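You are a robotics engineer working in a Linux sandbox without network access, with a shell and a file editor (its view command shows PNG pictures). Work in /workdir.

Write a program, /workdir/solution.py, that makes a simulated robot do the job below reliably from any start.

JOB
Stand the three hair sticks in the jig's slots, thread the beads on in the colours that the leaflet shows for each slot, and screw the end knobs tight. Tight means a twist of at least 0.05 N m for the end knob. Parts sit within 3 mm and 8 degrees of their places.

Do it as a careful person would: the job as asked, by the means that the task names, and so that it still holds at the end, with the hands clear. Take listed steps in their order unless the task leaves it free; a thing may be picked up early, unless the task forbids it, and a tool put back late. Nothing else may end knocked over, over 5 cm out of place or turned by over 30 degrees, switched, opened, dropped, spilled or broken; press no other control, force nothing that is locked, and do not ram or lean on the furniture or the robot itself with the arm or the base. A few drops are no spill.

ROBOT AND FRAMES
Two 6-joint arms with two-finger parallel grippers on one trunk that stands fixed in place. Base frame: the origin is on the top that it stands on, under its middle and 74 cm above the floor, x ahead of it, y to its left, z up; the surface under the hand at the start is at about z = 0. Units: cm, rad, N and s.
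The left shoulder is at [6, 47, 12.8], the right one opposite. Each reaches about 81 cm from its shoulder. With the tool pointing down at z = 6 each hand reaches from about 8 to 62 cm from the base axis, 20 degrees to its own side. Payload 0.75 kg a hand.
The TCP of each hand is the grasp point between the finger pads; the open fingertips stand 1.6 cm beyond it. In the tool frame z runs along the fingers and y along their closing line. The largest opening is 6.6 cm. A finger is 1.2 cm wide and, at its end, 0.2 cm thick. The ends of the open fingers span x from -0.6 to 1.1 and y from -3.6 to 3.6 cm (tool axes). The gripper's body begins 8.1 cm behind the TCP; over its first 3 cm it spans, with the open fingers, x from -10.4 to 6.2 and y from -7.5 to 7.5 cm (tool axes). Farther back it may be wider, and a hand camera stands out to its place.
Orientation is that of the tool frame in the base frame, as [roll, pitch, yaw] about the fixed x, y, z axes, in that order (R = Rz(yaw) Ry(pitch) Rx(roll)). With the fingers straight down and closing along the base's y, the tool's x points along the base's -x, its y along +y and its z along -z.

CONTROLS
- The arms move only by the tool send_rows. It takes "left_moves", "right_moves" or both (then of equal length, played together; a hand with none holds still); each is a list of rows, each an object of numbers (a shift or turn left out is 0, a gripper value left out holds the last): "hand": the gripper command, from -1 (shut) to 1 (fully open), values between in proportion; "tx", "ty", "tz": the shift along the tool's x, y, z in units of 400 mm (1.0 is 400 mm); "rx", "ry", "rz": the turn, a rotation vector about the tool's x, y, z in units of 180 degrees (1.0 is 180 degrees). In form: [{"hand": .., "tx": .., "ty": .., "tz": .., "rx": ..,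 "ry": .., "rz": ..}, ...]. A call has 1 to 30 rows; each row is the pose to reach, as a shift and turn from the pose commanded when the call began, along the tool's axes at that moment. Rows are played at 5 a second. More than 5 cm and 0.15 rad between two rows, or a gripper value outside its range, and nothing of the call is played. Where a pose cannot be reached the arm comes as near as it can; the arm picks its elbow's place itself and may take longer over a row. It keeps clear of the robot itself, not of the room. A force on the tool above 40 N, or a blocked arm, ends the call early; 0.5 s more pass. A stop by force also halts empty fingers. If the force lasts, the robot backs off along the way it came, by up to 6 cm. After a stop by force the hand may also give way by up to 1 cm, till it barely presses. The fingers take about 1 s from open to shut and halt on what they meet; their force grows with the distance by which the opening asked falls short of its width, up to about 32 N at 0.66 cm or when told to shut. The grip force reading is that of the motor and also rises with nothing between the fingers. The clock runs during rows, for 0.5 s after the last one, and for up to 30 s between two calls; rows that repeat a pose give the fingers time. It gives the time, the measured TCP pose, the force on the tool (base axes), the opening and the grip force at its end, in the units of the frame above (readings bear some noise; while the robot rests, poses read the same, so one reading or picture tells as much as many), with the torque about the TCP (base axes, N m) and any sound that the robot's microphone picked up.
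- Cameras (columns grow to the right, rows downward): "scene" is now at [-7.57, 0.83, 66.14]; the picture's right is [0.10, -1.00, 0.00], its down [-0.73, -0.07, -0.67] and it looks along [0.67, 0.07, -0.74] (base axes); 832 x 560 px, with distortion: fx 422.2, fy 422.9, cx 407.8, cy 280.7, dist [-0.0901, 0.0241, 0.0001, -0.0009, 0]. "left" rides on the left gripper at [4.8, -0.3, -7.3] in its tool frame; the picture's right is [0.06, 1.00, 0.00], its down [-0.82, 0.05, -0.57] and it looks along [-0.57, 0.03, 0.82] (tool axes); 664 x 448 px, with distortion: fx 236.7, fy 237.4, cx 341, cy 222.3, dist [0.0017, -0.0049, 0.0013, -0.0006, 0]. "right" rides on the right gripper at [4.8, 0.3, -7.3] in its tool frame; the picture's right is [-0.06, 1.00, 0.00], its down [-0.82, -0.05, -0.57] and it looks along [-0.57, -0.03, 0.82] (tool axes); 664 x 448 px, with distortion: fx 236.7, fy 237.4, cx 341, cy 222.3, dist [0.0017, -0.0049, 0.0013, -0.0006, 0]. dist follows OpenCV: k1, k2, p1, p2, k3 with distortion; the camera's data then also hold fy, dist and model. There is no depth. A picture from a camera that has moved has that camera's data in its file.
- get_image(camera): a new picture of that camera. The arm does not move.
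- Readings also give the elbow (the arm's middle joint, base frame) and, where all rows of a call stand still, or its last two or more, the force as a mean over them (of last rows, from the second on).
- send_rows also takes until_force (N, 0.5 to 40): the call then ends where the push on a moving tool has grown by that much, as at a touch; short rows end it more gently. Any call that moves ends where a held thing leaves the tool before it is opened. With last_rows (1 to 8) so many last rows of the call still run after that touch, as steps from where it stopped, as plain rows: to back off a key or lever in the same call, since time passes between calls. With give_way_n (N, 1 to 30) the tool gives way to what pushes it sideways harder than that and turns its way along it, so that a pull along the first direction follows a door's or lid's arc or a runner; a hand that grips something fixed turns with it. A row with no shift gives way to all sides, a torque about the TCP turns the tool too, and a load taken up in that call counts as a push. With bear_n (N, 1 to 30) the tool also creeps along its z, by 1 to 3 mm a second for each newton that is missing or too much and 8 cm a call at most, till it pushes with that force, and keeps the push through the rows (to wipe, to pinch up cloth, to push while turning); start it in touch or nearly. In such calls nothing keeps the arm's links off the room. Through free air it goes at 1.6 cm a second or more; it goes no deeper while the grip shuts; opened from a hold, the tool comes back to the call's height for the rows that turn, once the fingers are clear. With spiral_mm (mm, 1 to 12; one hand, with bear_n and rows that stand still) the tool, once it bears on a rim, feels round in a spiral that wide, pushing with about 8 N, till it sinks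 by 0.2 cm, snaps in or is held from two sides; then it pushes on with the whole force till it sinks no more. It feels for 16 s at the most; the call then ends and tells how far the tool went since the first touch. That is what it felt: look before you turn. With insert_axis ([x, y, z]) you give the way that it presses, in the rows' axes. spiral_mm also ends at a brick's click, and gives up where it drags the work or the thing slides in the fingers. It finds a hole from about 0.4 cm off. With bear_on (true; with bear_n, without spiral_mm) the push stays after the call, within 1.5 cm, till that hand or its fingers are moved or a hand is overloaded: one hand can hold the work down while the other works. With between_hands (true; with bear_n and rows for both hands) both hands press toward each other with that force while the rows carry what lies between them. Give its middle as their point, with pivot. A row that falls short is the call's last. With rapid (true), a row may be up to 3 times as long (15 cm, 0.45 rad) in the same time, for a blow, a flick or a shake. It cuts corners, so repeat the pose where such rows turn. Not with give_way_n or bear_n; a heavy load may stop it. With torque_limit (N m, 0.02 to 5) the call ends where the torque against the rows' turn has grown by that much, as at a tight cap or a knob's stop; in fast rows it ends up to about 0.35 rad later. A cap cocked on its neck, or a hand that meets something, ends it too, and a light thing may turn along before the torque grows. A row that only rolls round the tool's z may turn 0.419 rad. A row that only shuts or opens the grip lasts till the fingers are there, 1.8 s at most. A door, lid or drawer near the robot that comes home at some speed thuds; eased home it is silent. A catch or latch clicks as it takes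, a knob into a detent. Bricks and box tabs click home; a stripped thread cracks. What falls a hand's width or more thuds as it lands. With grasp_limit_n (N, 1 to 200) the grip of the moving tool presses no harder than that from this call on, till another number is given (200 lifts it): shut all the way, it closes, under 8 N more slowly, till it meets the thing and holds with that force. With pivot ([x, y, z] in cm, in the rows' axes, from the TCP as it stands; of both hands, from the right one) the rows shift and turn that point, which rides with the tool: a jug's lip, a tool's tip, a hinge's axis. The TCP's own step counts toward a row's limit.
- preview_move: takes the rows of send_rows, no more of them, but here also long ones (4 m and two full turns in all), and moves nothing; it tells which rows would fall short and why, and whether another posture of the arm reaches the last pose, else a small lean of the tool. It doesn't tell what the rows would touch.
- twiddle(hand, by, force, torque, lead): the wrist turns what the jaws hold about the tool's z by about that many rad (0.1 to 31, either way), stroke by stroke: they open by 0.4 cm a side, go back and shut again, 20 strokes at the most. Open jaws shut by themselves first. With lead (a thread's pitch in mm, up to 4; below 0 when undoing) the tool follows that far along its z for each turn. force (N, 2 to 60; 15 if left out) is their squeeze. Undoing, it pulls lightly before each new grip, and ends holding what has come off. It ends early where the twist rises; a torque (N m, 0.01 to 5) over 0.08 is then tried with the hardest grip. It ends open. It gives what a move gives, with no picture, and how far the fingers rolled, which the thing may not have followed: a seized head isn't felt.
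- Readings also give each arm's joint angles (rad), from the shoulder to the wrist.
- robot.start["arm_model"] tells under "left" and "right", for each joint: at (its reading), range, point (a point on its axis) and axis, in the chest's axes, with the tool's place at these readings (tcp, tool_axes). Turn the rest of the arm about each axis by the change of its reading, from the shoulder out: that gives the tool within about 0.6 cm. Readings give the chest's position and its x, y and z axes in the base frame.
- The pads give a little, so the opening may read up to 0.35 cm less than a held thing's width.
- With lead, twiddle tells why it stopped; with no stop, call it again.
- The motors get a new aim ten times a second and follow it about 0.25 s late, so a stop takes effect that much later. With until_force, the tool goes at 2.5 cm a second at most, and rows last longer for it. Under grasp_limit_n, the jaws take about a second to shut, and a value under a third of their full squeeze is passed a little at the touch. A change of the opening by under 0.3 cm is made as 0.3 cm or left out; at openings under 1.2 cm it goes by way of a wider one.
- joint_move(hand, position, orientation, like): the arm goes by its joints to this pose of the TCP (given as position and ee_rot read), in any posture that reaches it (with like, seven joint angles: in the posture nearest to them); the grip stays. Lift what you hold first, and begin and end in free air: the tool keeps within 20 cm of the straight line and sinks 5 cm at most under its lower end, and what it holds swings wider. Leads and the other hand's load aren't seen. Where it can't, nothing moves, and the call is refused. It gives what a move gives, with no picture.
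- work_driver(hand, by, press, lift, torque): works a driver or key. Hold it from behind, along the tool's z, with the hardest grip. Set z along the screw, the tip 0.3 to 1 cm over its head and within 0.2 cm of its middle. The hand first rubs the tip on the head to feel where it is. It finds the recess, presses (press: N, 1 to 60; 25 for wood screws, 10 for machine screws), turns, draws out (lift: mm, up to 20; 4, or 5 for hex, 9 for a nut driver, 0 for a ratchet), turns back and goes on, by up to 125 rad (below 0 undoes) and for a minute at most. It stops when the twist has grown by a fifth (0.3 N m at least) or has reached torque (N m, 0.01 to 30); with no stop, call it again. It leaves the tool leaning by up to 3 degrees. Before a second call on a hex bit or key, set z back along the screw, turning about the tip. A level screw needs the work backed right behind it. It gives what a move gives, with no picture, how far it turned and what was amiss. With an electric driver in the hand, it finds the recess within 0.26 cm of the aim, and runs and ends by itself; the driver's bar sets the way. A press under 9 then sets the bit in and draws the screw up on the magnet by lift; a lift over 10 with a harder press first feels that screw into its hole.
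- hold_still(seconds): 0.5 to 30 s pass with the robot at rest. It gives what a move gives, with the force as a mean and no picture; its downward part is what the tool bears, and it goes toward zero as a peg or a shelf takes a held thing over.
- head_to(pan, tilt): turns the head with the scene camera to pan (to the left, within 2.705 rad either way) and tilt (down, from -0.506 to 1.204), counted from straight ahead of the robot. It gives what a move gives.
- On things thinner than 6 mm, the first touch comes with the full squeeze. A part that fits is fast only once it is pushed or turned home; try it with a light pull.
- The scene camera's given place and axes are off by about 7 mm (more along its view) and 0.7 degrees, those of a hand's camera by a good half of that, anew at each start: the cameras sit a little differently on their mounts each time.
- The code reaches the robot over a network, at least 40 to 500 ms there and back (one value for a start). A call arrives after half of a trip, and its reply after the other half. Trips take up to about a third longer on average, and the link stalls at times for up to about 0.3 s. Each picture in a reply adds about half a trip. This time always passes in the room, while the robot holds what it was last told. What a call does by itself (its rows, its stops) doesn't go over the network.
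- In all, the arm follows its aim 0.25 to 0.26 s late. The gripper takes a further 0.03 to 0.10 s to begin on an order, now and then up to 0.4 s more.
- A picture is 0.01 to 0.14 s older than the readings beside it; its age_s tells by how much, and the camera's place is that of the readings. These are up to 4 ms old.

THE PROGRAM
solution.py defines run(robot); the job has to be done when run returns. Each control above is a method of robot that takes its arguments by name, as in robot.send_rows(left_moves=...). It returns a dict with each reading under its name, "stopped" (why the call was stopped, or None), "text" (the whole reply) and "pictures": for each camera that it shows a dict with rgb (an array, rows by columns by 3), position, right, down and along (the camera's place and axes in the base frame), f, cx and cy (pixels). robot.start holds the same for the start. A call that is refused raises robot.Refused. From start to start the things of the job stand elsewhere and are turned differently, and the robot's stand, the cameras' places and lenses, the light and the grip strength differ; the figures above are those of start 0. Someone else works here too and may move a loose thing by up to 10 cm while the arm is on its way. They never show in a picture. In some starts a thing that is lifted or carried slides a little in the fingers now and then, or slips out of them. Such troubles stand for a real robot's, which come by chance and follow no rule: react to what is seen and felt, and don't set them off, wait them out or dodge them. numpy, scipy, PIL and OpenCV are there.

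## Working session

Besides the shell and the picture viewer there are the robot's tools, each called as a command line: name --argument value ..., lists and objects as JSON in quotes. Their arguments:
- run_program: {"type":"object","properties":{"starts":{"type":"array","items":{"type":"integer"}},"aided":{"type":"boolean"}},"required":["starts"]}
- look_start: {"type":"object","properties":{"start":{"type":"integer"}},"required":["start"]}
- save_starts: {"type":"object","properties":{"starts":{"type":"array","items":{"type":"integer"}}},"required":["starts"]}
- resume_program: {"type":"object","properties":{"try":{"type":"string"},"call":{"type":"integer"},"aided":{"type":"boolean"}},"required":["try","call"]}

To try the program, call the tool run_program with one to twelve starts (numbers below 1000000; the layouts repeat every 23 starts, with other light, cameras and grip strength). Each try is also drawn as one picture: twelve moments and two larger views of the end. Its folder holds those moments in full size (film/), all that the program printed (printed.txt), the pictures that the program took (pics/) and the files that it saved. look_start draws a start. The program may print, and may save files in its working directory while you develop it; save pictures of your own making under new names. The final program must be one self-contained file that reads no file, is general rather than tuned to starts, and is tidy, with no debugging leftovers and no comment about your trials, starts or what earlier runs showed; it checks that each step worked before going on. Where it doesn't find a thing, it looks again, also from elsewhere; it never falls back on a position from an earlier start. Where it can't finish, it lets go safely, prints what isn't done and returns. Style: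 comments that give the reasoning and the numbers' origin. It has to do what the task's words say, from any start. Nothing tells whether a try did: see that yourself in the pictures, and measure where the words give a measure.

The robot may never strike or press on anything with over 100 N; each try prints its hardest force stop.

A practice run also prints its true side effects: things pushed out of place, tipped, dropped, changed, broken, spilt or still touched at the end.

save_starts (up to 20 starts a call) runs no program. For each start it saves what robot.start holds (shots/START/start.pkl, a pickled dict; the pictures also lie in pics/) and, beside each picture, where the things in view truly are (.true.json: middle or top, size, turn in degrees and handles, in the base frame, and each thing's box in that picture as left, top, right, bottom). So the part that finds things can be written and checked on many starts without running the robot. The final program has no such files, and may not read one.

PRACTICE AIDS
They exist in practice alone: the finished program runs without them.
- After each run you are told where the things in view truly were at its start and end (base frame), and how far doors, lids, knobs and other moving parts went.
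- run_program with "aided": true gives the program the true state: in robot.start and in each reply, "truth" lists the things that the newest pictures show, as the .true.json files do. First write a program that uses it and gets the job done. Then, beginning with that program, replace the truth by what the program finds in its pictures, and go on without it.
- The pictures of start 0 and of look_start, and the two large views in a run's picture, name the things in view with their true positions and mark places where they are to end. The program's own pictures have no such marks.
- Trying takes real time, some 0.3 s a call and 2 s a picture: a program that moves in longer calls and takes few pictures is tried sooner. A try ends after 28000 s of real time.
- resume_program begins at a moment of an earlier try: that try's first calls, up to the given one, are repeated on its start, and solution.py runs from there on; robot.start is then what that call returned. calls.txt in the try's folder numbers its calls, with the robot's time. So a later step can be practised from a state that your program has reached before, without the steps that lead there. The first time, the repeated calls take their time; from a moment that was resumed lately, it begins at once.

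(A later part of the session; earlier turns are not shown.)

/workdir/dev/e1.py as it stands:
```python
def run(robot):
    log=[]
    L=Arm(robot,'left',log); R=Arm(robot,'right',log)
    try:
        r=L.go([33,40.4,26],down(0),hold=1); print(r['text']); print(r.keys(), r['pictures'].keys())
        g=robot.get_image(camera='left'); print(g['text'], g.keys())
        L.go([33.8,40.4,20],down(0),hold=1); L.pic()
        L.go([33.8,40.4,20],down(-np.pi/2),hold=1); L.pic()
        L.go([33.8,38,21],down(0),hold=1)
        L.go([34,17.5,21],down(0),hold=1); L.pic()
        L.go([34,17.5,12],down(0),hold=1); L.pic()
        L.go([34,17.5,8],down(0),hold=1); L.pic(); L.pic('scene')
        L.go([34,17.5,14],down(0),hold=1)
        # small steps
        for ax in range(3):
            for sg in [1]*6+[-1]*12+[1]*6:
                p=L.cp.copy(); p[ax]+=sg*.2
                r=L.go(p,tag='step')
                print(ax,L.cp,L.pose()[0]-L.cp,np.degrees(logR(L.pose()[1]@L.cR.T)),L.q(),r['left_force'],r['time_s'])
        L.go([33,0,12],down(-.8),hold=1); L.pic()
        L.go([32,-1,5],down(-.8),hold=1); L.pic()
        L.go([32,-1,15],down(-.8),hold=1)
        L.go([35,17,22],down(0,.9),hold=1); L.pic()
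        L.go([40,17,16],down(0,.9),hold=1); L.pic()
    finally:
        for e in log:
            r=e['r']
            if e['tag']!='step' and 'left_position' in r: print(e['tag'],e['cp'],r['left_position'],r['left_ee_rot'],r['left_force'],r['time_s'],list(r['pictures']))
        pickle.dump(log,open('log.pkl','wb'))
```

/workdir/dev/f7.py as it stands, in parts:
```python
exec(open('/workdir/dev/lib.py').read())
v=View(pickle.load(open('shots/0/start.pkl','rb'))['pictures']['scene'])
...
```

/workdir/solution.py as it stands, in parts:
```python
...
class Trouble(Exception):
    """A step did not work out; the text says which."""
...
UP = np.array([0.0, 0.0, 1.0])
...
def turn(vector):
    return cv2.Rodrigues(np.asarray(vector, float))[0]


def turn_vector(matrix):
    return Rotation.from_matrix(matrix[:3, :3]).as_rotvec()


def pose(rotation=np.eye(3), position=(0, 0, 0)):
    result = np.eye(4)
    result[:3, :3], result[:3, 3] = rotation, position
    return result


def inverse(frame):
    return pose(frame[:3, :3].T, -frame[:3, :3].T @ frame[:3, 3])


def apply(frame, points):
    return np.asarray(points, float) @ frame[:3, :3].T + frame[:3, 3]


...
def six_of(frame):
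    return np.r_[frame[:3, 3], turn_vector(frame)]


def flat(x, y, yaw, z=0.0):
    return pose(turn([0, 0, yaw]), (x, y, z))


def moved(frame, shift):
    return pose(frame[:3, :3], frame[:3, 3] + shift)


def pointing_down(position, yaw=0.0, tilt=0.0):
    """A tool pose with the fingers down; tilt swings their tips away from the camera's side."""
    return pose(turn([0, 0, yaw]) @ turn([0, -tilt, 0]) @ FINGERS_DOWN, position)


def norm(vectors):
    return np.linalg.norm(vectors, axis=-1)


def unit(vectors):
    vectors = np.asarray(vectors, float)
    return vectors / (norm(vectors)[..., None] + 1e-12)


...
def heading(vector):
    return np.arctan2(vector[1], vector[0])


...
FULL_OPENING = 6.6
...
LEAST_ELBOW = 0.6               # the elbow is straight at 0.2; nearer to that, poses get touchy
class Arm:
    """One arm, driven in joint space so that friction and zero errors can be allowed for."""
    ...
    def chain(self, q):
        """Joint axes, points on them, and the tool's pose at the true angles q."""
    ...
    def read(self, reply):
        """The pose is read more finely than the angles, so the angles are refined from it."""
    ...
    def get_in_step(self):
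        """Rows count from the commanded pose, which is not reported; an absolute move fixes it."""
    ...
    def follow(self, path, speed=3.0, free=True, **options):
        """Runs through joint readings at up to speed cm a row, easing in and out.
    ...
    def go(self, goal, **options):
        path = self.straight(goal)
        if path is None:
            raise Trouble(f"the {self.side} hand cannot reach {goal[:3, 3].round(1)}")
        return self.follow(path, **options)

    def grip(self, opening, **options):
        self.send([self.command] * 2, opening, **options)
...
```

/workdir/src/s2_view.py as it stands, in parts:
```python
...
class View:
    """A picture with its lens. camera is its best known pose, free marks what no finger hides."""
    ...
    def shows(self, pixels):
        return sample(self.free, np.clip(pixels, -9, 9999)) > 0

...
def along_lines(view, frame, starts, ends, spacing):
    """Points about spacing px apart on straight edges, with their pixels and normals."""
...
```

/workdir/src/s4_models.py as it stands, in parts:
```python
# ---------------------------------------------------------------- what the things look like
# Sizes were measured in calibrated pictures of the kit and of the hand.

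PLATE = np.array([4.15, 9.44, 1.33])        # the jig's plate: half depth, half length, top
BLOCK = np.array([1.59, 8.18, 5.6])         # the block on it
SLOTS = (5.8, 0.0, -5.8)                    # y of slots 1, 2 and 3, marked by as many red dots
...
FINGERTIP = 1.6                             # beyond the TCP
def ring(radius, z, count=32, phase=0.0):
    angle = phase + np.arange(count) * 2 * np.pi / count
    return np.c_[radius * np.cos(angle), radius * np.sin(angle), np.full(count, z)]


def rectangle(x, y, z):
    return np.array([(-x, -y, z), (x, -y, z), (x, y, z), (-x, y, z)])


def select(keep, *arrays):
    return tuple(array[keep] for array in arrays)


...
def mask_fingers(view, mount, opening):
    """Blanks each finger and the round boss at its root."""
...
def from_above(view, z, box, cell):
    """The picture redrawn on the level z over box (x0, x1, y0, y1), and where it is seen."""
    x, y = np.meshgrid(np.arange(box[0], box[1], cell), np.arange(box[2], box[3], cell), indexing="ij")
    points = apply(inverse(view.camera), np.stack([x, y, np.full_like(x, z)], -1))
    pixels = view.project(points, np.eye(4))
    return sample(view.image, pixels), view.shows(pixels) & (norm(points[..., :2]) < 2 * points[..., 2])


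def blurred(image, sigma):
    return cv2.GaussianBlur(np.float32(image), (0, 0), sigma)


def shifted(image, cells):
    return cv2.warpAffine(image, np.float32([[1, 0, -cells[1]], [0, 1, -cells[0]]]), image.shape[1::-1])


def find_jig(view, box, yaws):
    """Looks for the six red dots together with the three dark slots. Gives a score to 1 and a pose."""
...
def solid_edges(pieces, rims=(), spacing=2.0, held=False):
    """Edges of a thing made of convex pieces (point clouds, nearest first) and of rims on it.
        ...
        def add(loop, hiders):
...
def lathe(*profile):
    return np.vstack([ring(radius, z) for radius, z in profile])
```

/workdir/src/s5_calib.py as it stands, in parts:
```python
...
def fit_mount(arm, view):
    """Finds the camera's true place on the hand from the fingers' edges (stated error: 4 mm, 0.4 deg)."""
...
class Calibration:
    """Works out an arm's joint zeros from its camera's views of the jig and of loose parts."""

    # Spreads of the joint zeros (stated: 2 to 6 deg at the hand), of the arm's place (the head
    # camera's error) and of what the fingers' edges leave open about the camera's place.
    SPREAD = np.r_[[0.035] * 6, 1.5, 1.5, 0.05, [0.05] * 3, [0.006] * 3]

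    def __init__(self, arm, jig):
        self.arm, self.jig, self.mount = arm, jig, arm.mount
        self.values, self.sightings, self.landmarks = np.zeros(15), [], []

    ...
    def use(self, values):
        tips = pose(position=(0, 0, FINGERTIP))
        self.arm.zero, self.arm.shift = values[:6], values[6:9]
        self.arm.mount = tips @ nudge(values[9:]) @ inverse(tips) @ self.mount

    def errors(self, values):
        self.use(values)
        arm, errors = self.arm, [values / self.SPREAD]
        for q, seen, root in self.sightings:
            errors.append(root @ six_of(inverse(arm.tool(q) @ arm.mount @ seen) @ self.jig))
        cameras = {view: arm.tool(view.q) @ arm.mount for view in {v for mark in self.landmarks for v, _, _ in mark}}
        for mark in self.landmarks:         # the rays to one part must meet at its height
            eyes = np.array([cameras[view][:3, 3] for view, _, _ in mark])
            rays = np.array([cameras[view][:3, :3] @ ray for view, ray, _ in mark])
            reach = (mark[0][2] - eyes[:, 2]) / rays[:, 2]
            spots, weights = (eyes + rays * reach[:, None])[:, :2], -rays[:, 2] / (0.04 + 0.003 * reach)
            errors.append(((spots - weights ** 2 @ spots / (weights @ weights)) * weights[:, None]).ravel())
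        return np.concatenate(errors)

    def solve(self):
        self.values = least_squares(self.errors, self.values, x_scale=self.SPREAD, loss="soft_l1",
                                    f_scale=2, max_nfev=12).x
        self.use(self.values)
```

View /workdir/v/a.png

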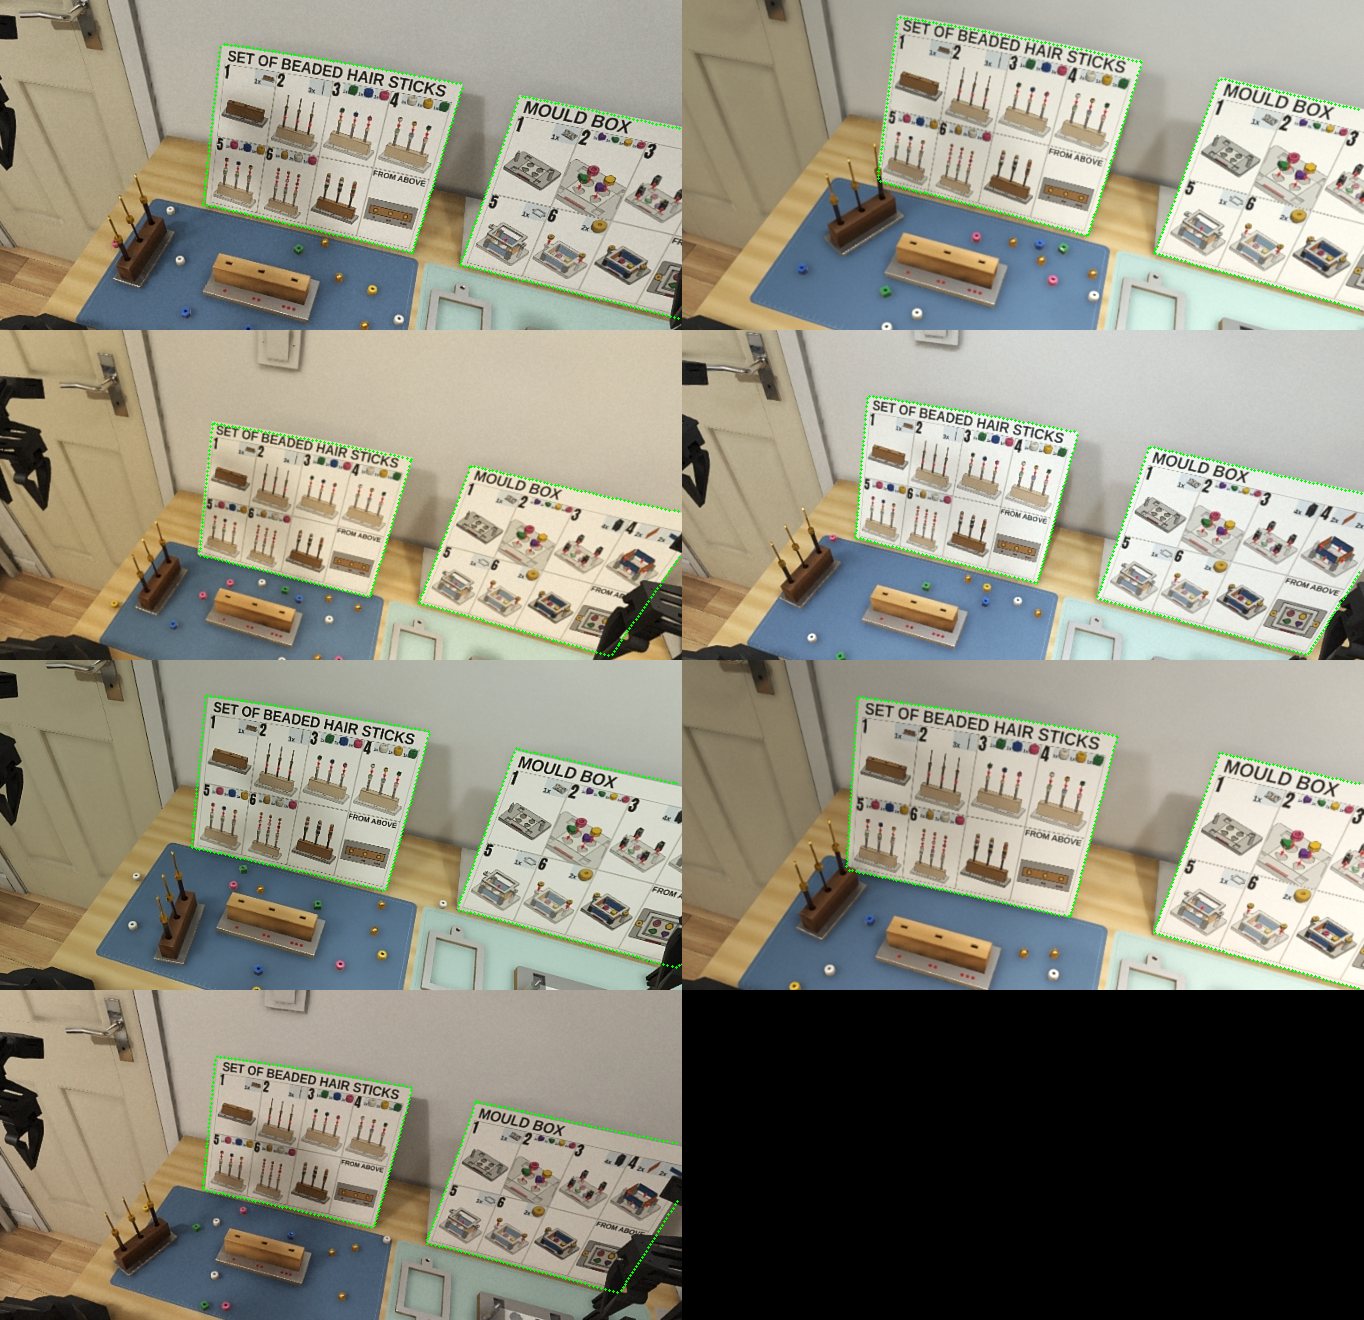

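```bash
cd /workdir; python - <<'E'
s=open('src/s5_calib.py').read()
a=s.index("        cameras = {view"); b=s.index("        return np.concatenate(errors)")
s=s[:a]+s[b:]
s=s.replace("self.values, self.sightings, self.landmarks = np.zeros(15), [], []","self.values, self.sightings = np.zeros(15), []").replace(" of the jig and of loose parts."," of the jig.")
s=s.replace('''        self.values = least_squares(self.errors, self.values, x_scale=self.SPREAD, loss="soft_l1",
                                    f_scale=2, max_nfev=12).x
        self.use(self.values)
''','''        self.values = least_squares(self.errors, self.values, x_scale=self.SPREAD, loss="soft_l1",
                                    f_scale=2, max_nfev=12).x
        misfit = norm(self.errors(self.values)[15:].reshape(-1, 6))
        if len(misfit) > 4 and misfit.max() > 8:        # a view that locked on the wrong edges
            del self.sightings[misfit.argmax()]
            self.solve()
''')
open('src/s5_calib.py','w').write(s)
E
cat >> src/s4_models.py <<'E'


# A hair stick has its origin at the blade's point, z along it and y across the flat blade.
COLLAR = 9.8                                # the middle of the brass collar, which is 1 cm high
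STICK_LENGTH = 15.5
BRASS_WORK = [lathe((0.19, 14.93), (0.19, 15.36), (0.08, STICK_LENGTH)),
              lathe((0.182, 10.3), (0.182, 14.93)), lathe((0.58, 9.3), (0.58, 10.3))]
BLADE = np.vstack([rectangle(0.05, 0.08, 0), rectangle(0.15, 0.4, 1), rectangle(0.15, 0.4, 9.3)])
COLLAR_RIM = [(ring(0.58, 10.3), 2)]
RACK_PITCH, RACK_FLOOR = 4.75, 0.8
SHEET = np.array([42.4, 30.2])              # a leaflet's card; it leans back by 30 degrees
MAT_BLUE = np.array([0.8, 1.0, 1.2])        # the mat's mean red and blue against its green


def white_balance(view, jig):
    """Gains that take out a camera's colour cast, judged by the blue mat round the jig."""
    x, y = jig[:2, 3]
    top, seen = from_above(view, 0, (x - 14, x + 13, y - 24, y + 24), 0.5)
    colour = np.median(top[seen & (top[..., 2] > 1.1 * top[..., 0])], 0)
    return np.float32(MAT_BLUE * colour[1] / colour)


def brassiness(colours):
    """0 to 1: brass holds far less blue than even wood in shadow."""
    return np.clip((np.log((colours[..., 0] + colours[..., 1] + 12) / (2 * colours[..., 2] + 12)) - 0.75) / 0.4, 0, 1)


def brass_inside(colours):
    return 0.1 + np.roll(ndimage.uniform_filter1d(brassiness(colours), 5, axis=1), 4, 1)


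def find_rack(view, box):
    """Three brass collars in a row, each with its pin above and its dark blade below."""
    cell = 0.15

    def level(z, measure, slack):
        image, seen = from_above(view, z, box, cell)
        return cv2.dilate(blurred(measure(image) * seen, 1.2), np.ones((slack, slack)))

    def darkness(image):
        return np.clip(1.6 - image.max(2) / 90, 0, 1)

    collar = level(RACK_FLOOR + COLLAR, brassiness, 3)
    stick = collar * (1 + np.mean([level(z, brassiness, 5) for z in (13, 14, 15)], 0)
                      + np.mean([level(z, darkness, 5) for z in (6.5, 7.5, 8.5)], 0)) / 3
    best = -1, None
    for yaw in np.radians(range(-90, 90, 2)):
        step = turn([0, 0, yaw])[:, 0] * RACK_PITCH / cell
        three = [shifted(np.float32(stick), k * step) for k in (-1, 0, 1)]
        score = blurred(np.min(three, 0) + np.mean(three, 0), 1.5) / 2
        i, j = np.unravel_index(score.argmax(), score.shape)
        if score[i, j] > best[0]:
            best = score[i, j], flat(box[0] + i * cell, box[2] + j * cell, yaw)
    return best


def on_sheet(across, up):
    """Points of a leaflet in its frame, from cm to the reader's right of its middle and cm up it."""
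    across, up = np.broadcast_arrays(across, up)
    return np.stack([up * np.sin(np.pi / 6), -across, up * np.cos(np.pi / 6)], -1)


def sheet_edges(view, frame):
    corners = on_sheet(np.array([-1, 1, 1, -1]) * SHEET[0] / 2, np.array([0, 0, 1, 1]) * SHEET[1])
    points, pixels, normals = along_lines(view, frame, np.roll(corners, -1, 0), corners, 4)
    return select(view.shows(pixels), points, pixels, normals)


def paper_inside(colours):
    white = colours.min(2)
    return np.clip((np.roll(white, 5, 1) - np.roll(white, -5, 1)) / 25, 0, 1)


def find_leaflet(view, near):
    fit = Fit(sheet_edges, [(view, view.camera)], near, [2, 3, 0, 0, 0, 0.05], (30, 12, 5, 3), paper_inside)
    return Fit(sheet_edges, [(view, view.camera)], fit.frame, [0.3] * 3 + [0.01] * 3, (3, 2, 1.5), paper_inside)
E
cat > src/s6_room.py <<'E'


# ---------------------------------------------------------------- keeping clear of things

def box_points(frame, half, gap=0.8):
    """Points on the top and the sides of a box that stands on the table (half depth, half length, top)."""
    axes = [np.linspace(low, high, int((high - low) / gap) + 2) for low, high in zip(np.multiply(half, [-1, -1, 0]), half)]
    grid = np.stack(np.meshgrid(*axes), -1).reshape(-1, 3)
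    return apply(frame, grid[(np.abs(grid) > np.subtract(half, 1e-6)).any(1)])


def post_points(x, y, radius, top):
    count = max(6, int(8 * radius))
    return np.vstack([ring(radius, z, count) for z in np.linspace(top, 0.3, int(top / 0.7) + 2)]) + [x, y, 0]


def hand_boxes(opening, load=None):
    """The hand as boxes (x0, x1, y0, y1, z0, z1) in the tool frame; its body is padded by 0.6 cm."""
    body = np.array([(-3.3, 3.3, -7.5, 7.5, -11.3, -8.1),       # the fingers' rail
                     (3.0, 6.4, -1.4, 1.4, -9.2, -6.6),         # the camera
                     (-10.6, -3.0, -2.3, 2.3, -14.5, -8.8),     # the box opposite
                     (-3.0, 3.0, -3.0, 3.0, -23.0, -11.3)]) + np.tile([-0.6, 0.6], 3)
    boxes = list(body) + ([] if load is None else [load])
    for front, back in zip((1.6, 0.8, 0, -1.2, -2.6, -4), (0.8, 0, -1.2, -2.6, -4, -8.1)):
        rise = FINGERTIP - back
        x = max(-0.2 - 0.37 * rise, -3.2), 3.1 if back < -4 else 0.8 + 0.2 * rise
        outer = opening / 2 + min(0.2 + 0.43 * rise, 2.7)
        boxes += [(*x, opening / 2, outer, back, front), (*x, -outer, -opening / 2, back, front)]
    return np.array(boxes)


def segment_distance(points, a, b):
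    share = np.clip((points - a) @ (b - a) / ((b - a) @ (b - a)), 0, 1)
    return norm(points - a - share[:, None] * (b - a))


class Room:
    """What stands on the table, as named point clouds, and ways round it."""

    def __init__(self, arms):
        self.things = {}
        # Each arm's foot plate and turret, and the head's post; only the hands can meet these.
        self.robot = np.vstack([post_points(*arm.shoulder[:2], radius, top) for arm in arms
                                for radius, top in ((11, 1.5), (7.5, 9), (6, 17))] + [post_points(-3, 0, 5, 30)])

    def clearance(self, arm, path, opening, load=None, without=()):
        """The least gap along the path, up to 5 cm. The fingertips may come down to the table."""
        things = np.vstack([cloud for name, cloud in self.things.items() if name not in without] + [[(0, 0, 999)]])
        points, tall = np.vstack([things, self.robot]), things[things[:, 2] > 4]
        boxes, least = hand_boxes(opening, load), 5.0
        middles, halves = (boxes[:, 1::2] + boxes[:, ::2]) / 2, (boxes[:, 1::2] - boxes[:, ::2]) / 2
        for q in path:
            _, joints, tool = arm.chain(q + arm.zero)
            tool, (elbow, wrist) = moved(tool, arm.shift), joints[[2, 4]] + arm.shift
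            local = apply(inverse(tool), points)
            local = local[(np.abs(local[:, 0] + 2) < 14) & (np.abs(local[:, 1]) < 13) & (local[:, 2] < 17)]
            if len(local):
                least = min(least, norm(np.maximum(np.abs(local[:, None] - middles) - halves, 0)).min())
            lowest = apply(tool, middles)[:, 2] - halves @ np.abs(tool[2, :3])
            least = min(least, lowest[:4].min(), lowest[-6:].min(),
                        segment_distance(tall, elbow, wrist).min() - 4,
                        segment_distance(tall, wrist + 12 * unit(elbow - wrist), wrist).min() - 6,
                        segment_distance(tall, arm.shoulder, elbow).min() - 4.5)
        return least

    @staticmethod
    def lift(arm, q, height):
        """The way up from q to a height, drawing in towards the shoulder where the reach ends."""
        path, tool = [q], arm.tool(q)
        while tool[2, 3] < height - 0.01:
            inwards = unit((arm.shoulder - tool[:3, 3]) * [1, 1, 0])
            for pull in (0, 0.5, 1, 2, -1):
                step = moved(tool, min(1.5, height - tool[2, 3]) * (UP + pull * inwards))
                q = arm.solve(step, path[-1])
                if q is not None:
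                    break
            else:
                break
            path.append(q)
            tool = step
        return path

    def route(self, arm, goal, opening, load=None, without=(), margin=1.5):
        """Up, across and down to the readings goal, no higher than needed. None if there is no way."""
        def gap(path):
            return self.clearance(arm, path, opening, load, without)

        best, start_gap, goal_gap = (0.15, None), gap([arm.q]), gap([goal])
        for height in (0, 9, 14, 20, 24, 28, 33):
            up, down = self.lift(arm, arm.q, height), self.lift(arm, goal, height)[::-1]
            count = int(np.abs((down[0] - up[-1]) * [50, 50, 35, 15, 15, 8]).max() / 1.5) + 2
            across = np.linspace(up[-1], down[0], count)
            if min(arm.tool(q)[2, 3] for q in across[::3]) < min(5, arm.tool()[2, 3], arm.tool(goal)[2, 3]) - 0.5:
                continue
            spare = min(gap(up) / min(margin, max(start_gap - 0.2, 0.05)), gap(down) / min(margin, max(goal_gap - 0.2, 0.05)),
                        gap(across) / margin)
            if spare > best[0]:
                best = spare, up + list(across) + down
            if spare >= 1:
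                break
        return best[1] if best[0] > 0.4 else None
E
cat > src/s7_job.py <<'E'


# ---------------------------------------------------------------- the job

CLEAR_ROW = 95          # the middle row of the part of a hand's picture that the fingers leave free


def note(*words):
    print(*words)


class Bench:
    """The robot at the table: looking, moving about, and learning where everything is."""

    def __init__(self, robot):
        self.robot = robot
        self.left, self.right = Arm(robot, "left"), Arm(robot, "right")
        self.room = Room([self.left, self.right])
        self.gains = {"scene": 1, "left": 1, "right": 1}
        self.jig, self.calibrated, self.load = None, set(), None

    def look(self, arm=None):
        """A picture from a hand's camera, or from the head's."""
        name = arm.side if arm else "scene"
        view = View(self.robot.get_image(camera=name)["pictures"][name])
        view.image *= self.gains[name]
        if arm:
            view.q, view.camera = arm.q, arm.tool() @ arm.mount
            mask_fingers(view, arm.mount, arm.width)
        return view

    def travel(self, arm, goal, opening=None, without=(), margin=1.5):
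        """Goes to a tool pose by a way that is clear of everything known."""
        q = arm.solve(goal)
        if not arm.in_step and self.room.clearance(arm, [arm.q], arm.width, self.load, without) > 2:
            arm.get_in_step()
        path = None if q is None else self.room.route(
            arm, q, max(arm.width, opening or 0), self.load, without, margin)
        if path is None:
            raise Trouble(f"no clear way for the {arm.side} hand to {goal[:3, 3].round(1)}")
        if not arm.follow(path, opening=opening):
            raise Trouble(f"the {arm.side} arm was stopped: {arm.reply['stopped']}")

    def vantage(self, arm, target, distance, yaw=0.0, lean=0.0, margin=3.0):
        """A tool pose that shows target above the fingers, leaning over to it if it is far."""
        eye = arm.mount[:3, 3]
        sight = eye + distance * arm.mount[:3, :3] @ unit([0, (CLEAR_ROW - 224) / 237, 1])
        axis = unit(np.cross(np.subtract(target, arm.shoulder), UP))
        for angle in np.r_[np.arange(lean, 1.0, 0.07), np.arange(lean, -0.6, -0.07)]:
            rotation = turn(axis * angle) @ pointing_down((0, 0, 0), yaw)[:3, :3]
            tool = pose(rotation, target - rotation @ sight)
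            q = arm.solve(tool)
            if q is not None and q[2] > LEAST_ELBOW + 0.15 and self.room.clearance(arm, [q], FULL_OPENING) > margin:
                return tool
        return None

    def look_at(self, arm, target, distance, yaw=0.0, lean=0.0, margin=3.0):
        tool = self.vantage(arm, target, distance, yaw, lean, margin)
        if tool is None:
            return None
        self.travel(arm, tool, FULL_OPENING, margin=margin)
        return self.look(arm)

    def park(self, arm):
        side = np.sign(arm.shoulder[1])
        self.travel(arm, pointing_down(arm.shoulder * [1, 1, 0] + ((14, 4, 30) if side > 0 else (18, 12, 28))))

    def prepare(self):
        """Clears the head's view and finds the jig, the rack and the leaflets in it."""
        for arm in (self.left, self.right):
            if not fit_mount(arm, View(self.robot.start["pictures"][arm.side])):
                arm.mount = None
            arm.get_in_step()
            arm.follow(self.room.lift(arm, arm.q, 28))
            self.park(arm)
            if arm.mount is None:
                fit_mount(arm, View(self.robot.get_image(camera=arm.side)["pictures"][arm.side]))
        for pan, tilt in ((0.33, 0.95), (0.1, 0.9), (0.55, 0.9), (-0.3, 0.95)):
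            self.robot.head_to(pan=pan, tilt=tilt)
            view = self.look()
            score, jig = find_jig(view, (12, 58, -25, 45), np.radians(range(-60, 61, 3)))
            fit = Fit(jig_edges, [(view, view.camera)], jig, [0.3, 0.3, 0, 0, 0, 0.03], (4, 2, 1.5))
            if score > 0.4 and fit.support > 0.6:
                break
        else:
            raise Trouble("the jig was not found")
        self.set_jig(fit.frame)
        self.gains["scene"] = white_balance(view, self.jig)
        view.image *= self.gains["scene"]
        self.leaflet = find_leaflet(view, self.jig @ flat(16, 0, 0)).frame
        other = find_leaflet(view, self.jig @ flat(17, -55, 0)).frame
        card = on_sheet(*np.meshgrid(np.linspace(-0.5, 0.5, 28) * SHEET[0], np.linspace(0, 1, 20) * SHEET[1])).reshape(-1, 3)
        self.room.things["leaflets"] = np.vstack([apply(self.leaflet, card), apply(other, card)])
        score, self.rack = find_rack(view, (12, 58, -5, 56))
        note("rack", score, self.rack[:2, 3], heading(self.rack[:, 0]))
        self.room.things["rack"] = np.vstack([box_points(self.rack, (8.2, 3.2, 1.0)), box_points(self.rack, (7.4, 1.6, 5.6))])
        for k in range(3):
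            self.put_stick(("racked", k), apply(self.rack, [(k - 1) * RACK_PITCH, 0, 0]))
        self.scene = view

    def put_stick(self, name, spot, radius=0.3, top=16.4):
        self.room.things[name] = np.vstack([post_points(*spot[:2], radius, top), post_points(*spot[:2], 0.7, 11.2)[:18]])

    def set_jig(self, frame):
        self.jig = flat(*frame[:2, 3], heading(frame[:, 0]))
        self.room.things["jig"] = np.vstack([box_points(self.jig, PLATE), box_points(self.jig, BLOCK)])

    def calibrate(self, arm, plan):
        """Views the jig from several postures (x, y by the jig, distance, yaw, lean)."""
        calibration, views = Calibration(arm, self.jig), []
        for x, y, distance, yaw, lean in plan:
            view = self.look_at(arm, apply(self.jig, (x, y, 2)), distance, yaw, lean,
                                3.0 if calibration.sightings else 4.9)
            if view:
                views.append(view)
                note("jig view", calibration.add(view), arm.tool()[:3, 3])
        if len(calibration.sightings) < 3:
            raise Trouble(f"the {arm.side} camera did not find the jig")
        note("calibrated", np.degrees(arm.zero), calibration.values[6:], calibration.errors(calibration.values)[15:].std())
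        for view in views:
            view.camera = arm.tool(view.q) @ arm.mount
        self.gains[arm.side] = np.median([white_balance(view, self.jig) for view in views], 0)
        for view in views:
            view.image *= self.gains[arm.side]
        self.calibrated.add(arm)
        return views

    def drift(self, view):
        """The small correction that takes the arm's idea of the base frame to the jig's."""
        tcp = pose(position=(view.camera @ inverse(self.left.mount))[:3, 3])
        fit = Fit(jig_edges, [(view, view.camera)], self.jig, [0.2] * 3 + [0.005] * 3, (6, 3, 1.5, 1.5), pivot=tcp)
        note("drift", fit.support, fit.count, six_of(inverse(tcp) @ self.jig @ inverse(fit.frame) @ tcp) * [10, 10, 10, 57, 57, 57])
        return self.jig @ inverse(fit.frame) if fit.support > 0.6 and fit.count > 60 else None


LEFT_PLAN = [(0, 0, 31, 0, 0), (0, 6, 27, -0.9, 0), (-1, 15, 28, 0, 0), (-1, 2, 25, -0.3, 0.35), (0, -13, 27, 0, 0),
             (0, -3, 25, 0.8, 0), (-1, 0, 20, 0, 0)]
E
cat > src/s8_sticks.py <<'E'


class Sticks:
    def __init__(self, bench):
        self.bench, self.arm, self.room = bench, bench.left, bench.room

    def sight_racked(self, stick, spread):
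        view = self.bench.look(self.arm)
        fit = Fit(solid_edges(BRASS_WORK, COLLAR_RIM), [(view, view.camera)], stick, spread,
                  (4 + 40 * spread[0], 5, 3, 1.5), brass_inside, stick @ pose(position=(0, 0, COLLAR)))
        note("racked", fit.support, fit.count, apply(fit.frame, (0, 0, COLLAR)), fit.frame[:3, 2])
        return fit

    def pick(self, k):
        bench, arm = self.bench, self.arm
        row = heading(bench.rack[:, 0])
        yaw = row - 0.25 * np.sign(row)
        stick = pose(position=apply(bench.rack, [(k - 1) * RACK_PITCH, 0, RACK_FLOOR]))

        def above(height):
            return pointing_down(apply(stick, (0, 0, COLLAR)), yaw) @ pose(position=(-0.15, 0, -0.75 - height))

        bench.travel(arm, above(9), 2.8)
        stick = self.sight_racked(stick, [0.5, 0.5, 0.05, 0.04, 0.04, 0]).frame
        arm.go(above(8), speed=1)
        arm.go(above(3), speed=1.5)
        stick = self.sight_racked(stick, [0.15, 0.15, 0.12, 0.02, 0.02, 0]).frame
        arm.go(above(1), speed=0.7)
        arm.go(above(0), speed=0.5)
        held = inverse(arm.tool()) @ stick
        arm.grip(0, grasp_limit_n=15)
        note("grip", arm.width, arm.squeeze)
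        del self.room.things["racked", k]
        arm.go(moved(arm.tool(), 6.5 * UP), speed=1.5, free=False)
        bench.load = (-1, 1, -1, 1, 0, COLLAR + 1)
        return moved(held, [0, -apply(held, (0, 0, COLLAR))[1], 0])

    def measure(self, held):
        bench, arm, views = self.bench, self.arm, []
        for x, y in ((-6.5, 7), (-3, 7), (1, 7), (4, 7)):
            bench.travel(arm, pointing_down(apply(bench.jig, (x, y, 19.5))))
            views.append((bench.look(arm), arm.mount))
        collar = pose(position=(0, 0, COLLAR))
        fit = Fit(solid_edges(BRASS_WORK, COLLAR_RIM, 3, True), views[-2:], held, [0.2, 0.1, 0.25, 0.04, 0.04, 0],
                  (28, 10, 4, 2, 1.5), brass_inside, held @ collar)
        note("held", fit.support, apply(fit.frame, (0, 0, COLLAR)), fit.frame[:3, 3])
        fits = []
        for yaw in np.radians(range(0, 180, 15)):
            start = fit.frame @ flat(0, 0, yaw)
            fits.append(Fit(solid_edges(BRASS_WORK + [BLADE], COLLAR_RIM, 2, True), views, start,
                            [0.05, 0.05, 0.05, 0.01, 0.01, 0.15], (3, 2, 1.5), pivot=start @ collar))
        note([(round(np.degrees(heading((arm.tool() @ f.frame)[:, 1]))), round(f.good[f.points[:, 2] < 9].mean(), 2)) for f in fits])
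        fit = max(fits, key=lambda f: f.good[f.points[:, 2] < 9].mean())
        note("held", fit.support, apply(fit.frame, (0, 0, COLLAR)), fit.frame[:3, 3])
        return fit.frame
E
cat > dev/harness.py <<'E'
exec(open('/workdir/dev/lib.py').read())
import os,time,traceback,copy
LOG=[]; T0=time.time(); QUIET=False
def fmt(w):
    if isinstance(w,(float,np.floating)): return '%.2f'%w
    if isinstance(w,(list,tuple)): return '['+' '.join(fmt(x) for x in w)+']'
    return str(w)
def note(*words):
    line='%d| '%len(LOG)+' '.join(fmt(w) for w in words)
    if QUIET is not None:
        with open(NOTES,'a') as f: f.write(line+'\n')
    else: print(line)
NOTES='notes.txt'
def strip(r):
    r=dict(r)
    if 'pictures' in r: r['pictures']={k:{a:b for a,b in p.items() if a!='rgb'} for k,p in r['pictures'].items()}
    return r
def load_log(run):
    start,log=pickle.load(open(f'/workdir/runs/{run}/log.pkl','rb')); return start,log
class Done(BaseException): pass
class Tape:
    """Replays the first calls of an earlier run, then goes live; logs everything."""
    def __init__(s,robot,run=None,upto=10**9):
        s.robot=robot; s.old=[]; s.truth=[]
        if run: s.start,s.old=load_log(run); s.old=s.old[:upto]
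        else: s.start=robot.start
        s.Refused=getattr(robot,'Refused',KeyError)
    def __getattr__(s,name):
        def call(**kw):
            if len(LOG)<len(s.old):
                n,k,r,jpg=s.old[len(LOG)]
                if n!=name: print('REPLAY MISMATCH',len(LOG),n,name); raise Done()
                LOG.append((n,k,r,jpg)); r=copy.deepcopy(r)
                for c,f in jpg.items(): r['pictures'][c]['rgb']=cv2.imdecode(f,1)
            else:
                if s.robot is None: raise Done()
                r=getattr(s.robot,name)(**kw)
                LOG.append((name,kw,strip(r),{c:cv2.imencode('.png',np.asarray(p['rgb']),[cv2.IMWRITE_PNG_COMPRESSION,1])[1] for c,p in r.get('pictures',{}).items()}))
                if r.get('stopped'): note('STOPPED',name,r['stopped'])
            if r.get('truth'): s.truth=r['truth']
            return r
        return call
def near_truth(tape,p,word=''):
    c=[t for t in tape.truth if word in t['name']]
    if not c: return None
    t=min(c,key=lambda t:norm(np.subtract(t['centre'],p))); return t['name'],t['centre'],t['yaw'],t['tilt'],t['foot_top_z']
def harness(robot,main,run=None,upto=10**9):
    tape=Tape(robot,run,upto)
    try: main(tape)
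    except Done: pass
    except Exception: print(traceback.format_exc()[-900:])
    finally:
        if robot is not None: pickle.dump((tape.start,LOG),open('log.pkl','wb')); print('calls',len(LOG),'cpu',round(time.process_time()))
E
cat > dev/x2.py <<'E'
exec(open('/workdir/dev/harness.py').read())
def main(robot):
    b=Bench(robot); b.prepare(); b.calibrate(b.left,LEFT_PLAN); S=Sticks(b); arm=b.left
    for k in range(3):
        held=S.pick(k); held=S.measure(held); T=arm.tool()@held; note('truth',near_truth(robot,apply(T,(0,0,7.75)),'stick'),apply(T,(0,0,7.75)))
        slot=b.jig@flat(0,SLOTS[2-k],0,BLOCK[2])
        if (slot@inverse(held))[:3,1]@b.jig[:3,1]<0: held=held@flat(0,0,np.pi)
        goal=lambda h:moved(slot,h*UP)@inverse(held)
        b.travel(arm,goal(2.5)); arm.go(goal(1.5),speed=.5); D=b.drift(b.look(arm)); D=np.eye(4) if D is None else D
        for h in (.8,.3,-.3,-1,-2,-3,-4,-4.6,-5):
            arm.go(inverse(D)@goal(h),speed=.5,free=h>0); T=inverse(slot)@D@arm.tool()@held
            if h in(.3,-1,-4,-5): b.look(arm); tr=near_truth(robot,apply(slot,(0,0,7.75+h)),'stick')
            else: tr=''
            note(h,T[:3,3],np.degrees(turn_vector(T)),arm.reply['left_force'],tr)
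        arm.grip(2.6); b.look(arm); note(near_truth(robot,apply(slot,(0,0,3)),'stick'))
        b.load=None; arm.go(moved(arm.tool(),9*UP),speed=2); b.put_stick(('stood',k),slot[:3,3]); b.look(arm)
def run(robot): harness(robot,main)
E
cp dev/x2.py solution.py
```

```text
(no output)
```

run_program --starts '[0]' --aided true

```text
start 0: the program ran to its end; ended at 172 s after 134 calls; force stops 0; side effects: none; picture: runs/008_start0/film.png
truly, at the start (base frame, cm): hair stick middle [29.3, 40.2, 8.6], turned -66.0 degrees; green bead middle [36.2, 2.2, 0.6], turned 155.0 degrees; white bead middle [45.8, 31.3, 0.6], turned -161.0 degrees; pink bead middle [44.6, -0.5, 0.6], turned -46.0 degrees; white bead middle [45.9, 35.8, 0.6], turned 124.0 degrees; hair stick middle [33.8, 40.5, 8.6], turned -131.0 degrees; blue bead middle [25.3, 8.1, 0.6], turned -64.0 degrees; yellow bead middle [39.9, -8.3, 0.6], turned -71.0 degrees; blue bead middle [32.2, 32.1, 0.6], turned 19.0 degrees; white bead middle [48.4, -10.3, 0.6], turned -110.0 degrees; hair stick middle [38.8, 40.6, 8.6], turned -21.0 degrees; pink bead middle [44.8, 40.0, 0.6], turned 142.0 degrees; green bead middle [40.5, 14.0, 0.6], turned -53.0 degrees; yellow bead middle [41.8, 9.2, 0.6], turned 57.0 degrees; pink bead middle [28.4, -2.7, 0.6], turned -164.0 degrees; end knob middle [31.8, -1.7, 0.7], turned -160.0 degrees
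truly, at the end (base frame, cm): hair stick middle [33.1, 11.1, 9.0], turned -93.0 degrees; green bead middle [36.2, 2.2, 0.6], turned 155.0 degrees; white bead middle [45.8, 31.3, 0.6], turned -161.0 degrees; pink bead middle [44.6, -0.5, 0.6], turned -46.0 degrees; white bead middle [45.9, 35.8, 0.6], turned 124.0 degrees; hair stick middle [33.5, 40.6, 8.5], turned -124.0 degrees; blue bead middle [25.3, 8.1, 0.6], turned -64.0 degrees; yellow bead middle [39.9, -8.3, 0.6], turned -71.0 degrees; blue bead middle [32.2, 32.1, 0.6], turned 19.0 degrees; white bead middle [48.4, -10.3, 0.6], turned -110.0 degrees; hair stick middle [33.1, 22.7, 9.0], turned -90.0 degrees; pink bead middle [44.8, 40.0, 0.6], turned 142.0 degrees; green bead middle [40.5, 14.0, 0.6], turned -53.0 degrees; yellow bead middle [41.8, 9.2, 0.6], turned 57.0 degrees; pink bead middle [28.4, -2.7, 0.6], turned -164.0 degrees; end knob middle [31.8, -1.7, 0.7], turned -160.0 degrees
calls 134 cpu 7
```

```bash
cd /workdir; cat runs/008_start0/notes.txt
```

```text
8| rack 0.75 [34.65 40.6 ] 0.03
10| jig view True [35.36 17.6  24.75]
12| jig view True [34.24 22.12 21.56]
14| jig view True [33.86 32.48 22.61]
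16| jig view True [29.63 23.29 19.18]
18| jig view True [33.31  5.15 21.04]
20| jig view True [34.49 15.41 19.66]
22| jig view True [34.32 17.49 14.64]
22| calibrated [ 1.22  0.24 -0.55  0.76  1.01 -2.08] [ 1.03  0.95 -0.01  0.02 -0.    0.01  0.   -0.01  0.  ] 0.70
24| racked 0.38 34 [30.01 40.51 10.61] [-0.04 -0.03  1.  ]
27| racked 0.54 86 [29.98 40.46 10.68] [-0.03 -0.02  1.  ]
30| grip 1.19 12.70
39| held 0.87 [-0.01 -0.01  0.43] [-0.44  0.29 10.21]
39| [[104 0.73] [123 0.78] [124 0.78] [126 0.79] [155 0.43] [176 0.42] [-171 0.44] [-144 0.75] [-141 0.67] [-117 0.69] [-100 0.74] [-95 0.72]]
39| held 0.88 [ 0.02 -0.01  0.38] [-0.53  0.31 10.16]
39| truth [hair stick [37.20 24.00 17.10] -53.00 3 [9.30 24.80]] [37.38 24.12 17.24]
42| drift 0.86 275 [ 0.05 -0.13 -0.19  0.01  0.04  0.09]
43| 0.80 [0.01 0.12 0.6 ] [0.26 0.05 0.16] [5.40 -6.60 1.70] 
45| 0.30 [ 0.12 -0.03  0.11] [-0.11 -0.19  0.08] [3.90 -4.60 1.40] [hair stick [33.10 11.10 13.30] -95.00 2 [5.50 21.10]]
46| -0.30 [-0.06  0.04 -0.45] [-0.11  0.01  0.15] [2.10 -2.40 2.50] 
48| -1 [-0.02  0.06 -1.01] [-0.07 -0.15  0.16] [1.20 -2.60 1.80] [hair stick [33.00 11.20 12.20] -95.00 1 [4.40 19.90]]
49| -2 [ 0.07 -0.01 -1.73] [-0.39 -0.42  0.25] [1.50 -1.00 1.60] 
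50| -3 [ 0.08 -0.05 -2.58] [-0.42 -0.46  0.27] [0.60 -0.50 2.30] 
52| -4 [ 0.1  -0.14 -3.57] [-0.57 -0.5   0.41] [1.70 -0.90 2.20] [hair stick [33.10 11.10 9.60] -94.00 1 [1.80 17.40]]
53| -4.60 [ 0.05 -0.05 -4.24] [-0.41 -0.47  0.3 ] [0.10 -0.90 5.50] 
55| -5 [ 0.15 -0.23 -4.34] [-0.73 -0.74  0.31] [-0.20 -1.00 9.60] [hair stick [33.10 11.10 9.00] -93.00 1 [1.20 16.70]]
57| [hair stick [33.10 11.10 9.00] -93.00 1 [1.20 16.70]]
61| racked 0.55 47 [34.55 40.81 10.59] [-0.02  0.02  1.  ]
64| racked 0.54 85 [34.56 40.78 10.62] [-0.02  0.03  1.  ]
67| grip 1.20 13.40
68| STOPPED send_rows stopped in row 7 (left hand): the held thing left the tool; the commanded pose is now the measured one
77| held 0.30 [ 0.15 -0.17  0.58] [ 0.05 -0.64 10.37]
77| [[103 0.10] [121 0.08] [139 0.11] [150 0.11] [166 0.07] [169 0.08] [-166 0.04] [-148 0.15] [-132 0.10] [-122 0.10] [-105 0.07] [-88 0.10]]
77| held 0.36 [ 0.17 -0.17  0.58] [ 0.09 -0.66 10.36]
77| truth [hair stick [33.10 11.10 9.00] -93.00 1 [1.20 16.70]] [37.33 23.75 16.84]
80| drift 0.93 240 [ 0.14 -0.36  0.19 -0.07 -0.08 -0.15]
81| 0.80 [ 0.08 -0.03  0.83] [-0.11 -0.22 -0.13] [-0.40 -0.20 1.60] 
83| 0.30 [ 0.09 -0.09  0.35] [-0.04 -0.12  0.17] [0.40 0.00 1.40] [hair stick [33.10 11.10 9.00] -93.00 1 [1.20 16.70]]
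84| -0.30 [-0.    0.04 -0.38] [0.21 0.19 0.13] [-0.40 -0.40 1.50] 
86| -1 [ 0.05  0.04 -1.  ] [ 0.01 -0.03 -0.2 ] [2.20 -2.10 1.50] [hair stick [33.10 11.10 9.00] -93.00 1 [1.20 16.70]]
87| -2 [ 0.02  0.02 -1.95] [-0.09 -0.1  -0.06] [0.30 -0.50 2.50] 
88| -3 [ 0.1  -0.07 -3.04] [-0.12 -0.16 -0.15] [0.80 -1.20 3.20] 
90| -4 [-0.01  0.06 -4.03] [0.17 0.08 0.27] [0.90 -0.20 0.90] [hair stick [33.10 11.10 9.00] -93.00 1 [1.20 16.70]]
91| -4.60 [-0.06  0.06 -4.63] [ 0.12  0.23 -0.23] [-0.60 0.00 1.50] 
93| -5 [-0.01 -0.01 -4.99] [-0.04  0.06 -0.22] [1.10 -0.50 1.70] [hair stick [33.10 11.10 9.00] -93.00 1 [1.20 16.70]]
95| [hair stick [33.10 11.10 9.00] -93.00 1 [1.20 16.70]]
99| racked 0.65 60 [39.57 40.67 10.6 ] [0.02 0.04 1.  ]
102| racked 0.75 127 [39.56 40.7  10.65] [0.04 0.04 1.  ]
105| grip 1.20 15.50
114| held 0.87 [0.11 0.01 0.55] [ 0.31 -0.66 10.32]
114| [[108 0.06] [114 0.07] [166 0.67] [169 0.78] [169 0.79] [170 0.78] [-151 0.70] [-150 0.70] [-150 0.70] [-149 0.67] [-111 0.10] [-91 0.10]]
114| held 0.88 [0.14 0.01 0.49] [ 0.2  -0.66 10.27]
114| truth [hair stick [37.00 23.80 16.70] -8.00 4 [8.90 24.50]] [37.22 23.82 16.84]
117| drift 0.83 145 [ 0.04  0.14 -0.43 -0.04 -0.03  0.09]
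118| 0.80 [0.04 0.04 0.91] [-0.22  0.03  0.16] [0.50 -0.30 1.30] 
120| 0.30 [-0.04  0.04  0.39] [0.02 0.26 0.11] [1.10 -0.20 0.80] [hair stick [33.00 22.70 13.60] -89.00 0 [5.80 21.40]]
121| -0.30 [-0.09 -0.09 -0.41] [-0.07  0.17  0.13] [0.90 -0.40 2.10] 
123| -1 [-0.05 -0.09 -1.03] [-0.15  0.03  0.15] [-0.20 -0.80 2.10] [hair stick [33.00 22.60 12.20] -89.00 1 [4.40 20.00]]
124| -2 [-0.07 -0.04 -2.01] [-0.09  0.04  0.  ] [-0.10 -0.90 1.60] 
125| -3 [-0.1  -0.05 -3.01] [-0.19  0.    0.14] [0.70 -1.00 1.90] 
127| -4 [-0.07 -0.03 -4.  ] [-0.07  0.02  0.05] [-0.70 -0.90 1.30] [hair stick [33.00 22.70 9.20] -89.00 1 [1.40 17.00]]
128| -4.60 [ 0.04 -0.08 -4.28] [-0.27 -0.14 -0.06] [-0.90 -0.20 12.00] 
130| -5 [ 0.15 -0.2  -4.47] [-0.48 -0.49  0.19] [-1.20 1.60 11.80] [hair stick [33.10 22.70 9.00] -90.00 2 [1.20 16.70]]
132| [hair stick [33.10 22.70 9.00] -90.00 2 [1.20 16.70]]
```

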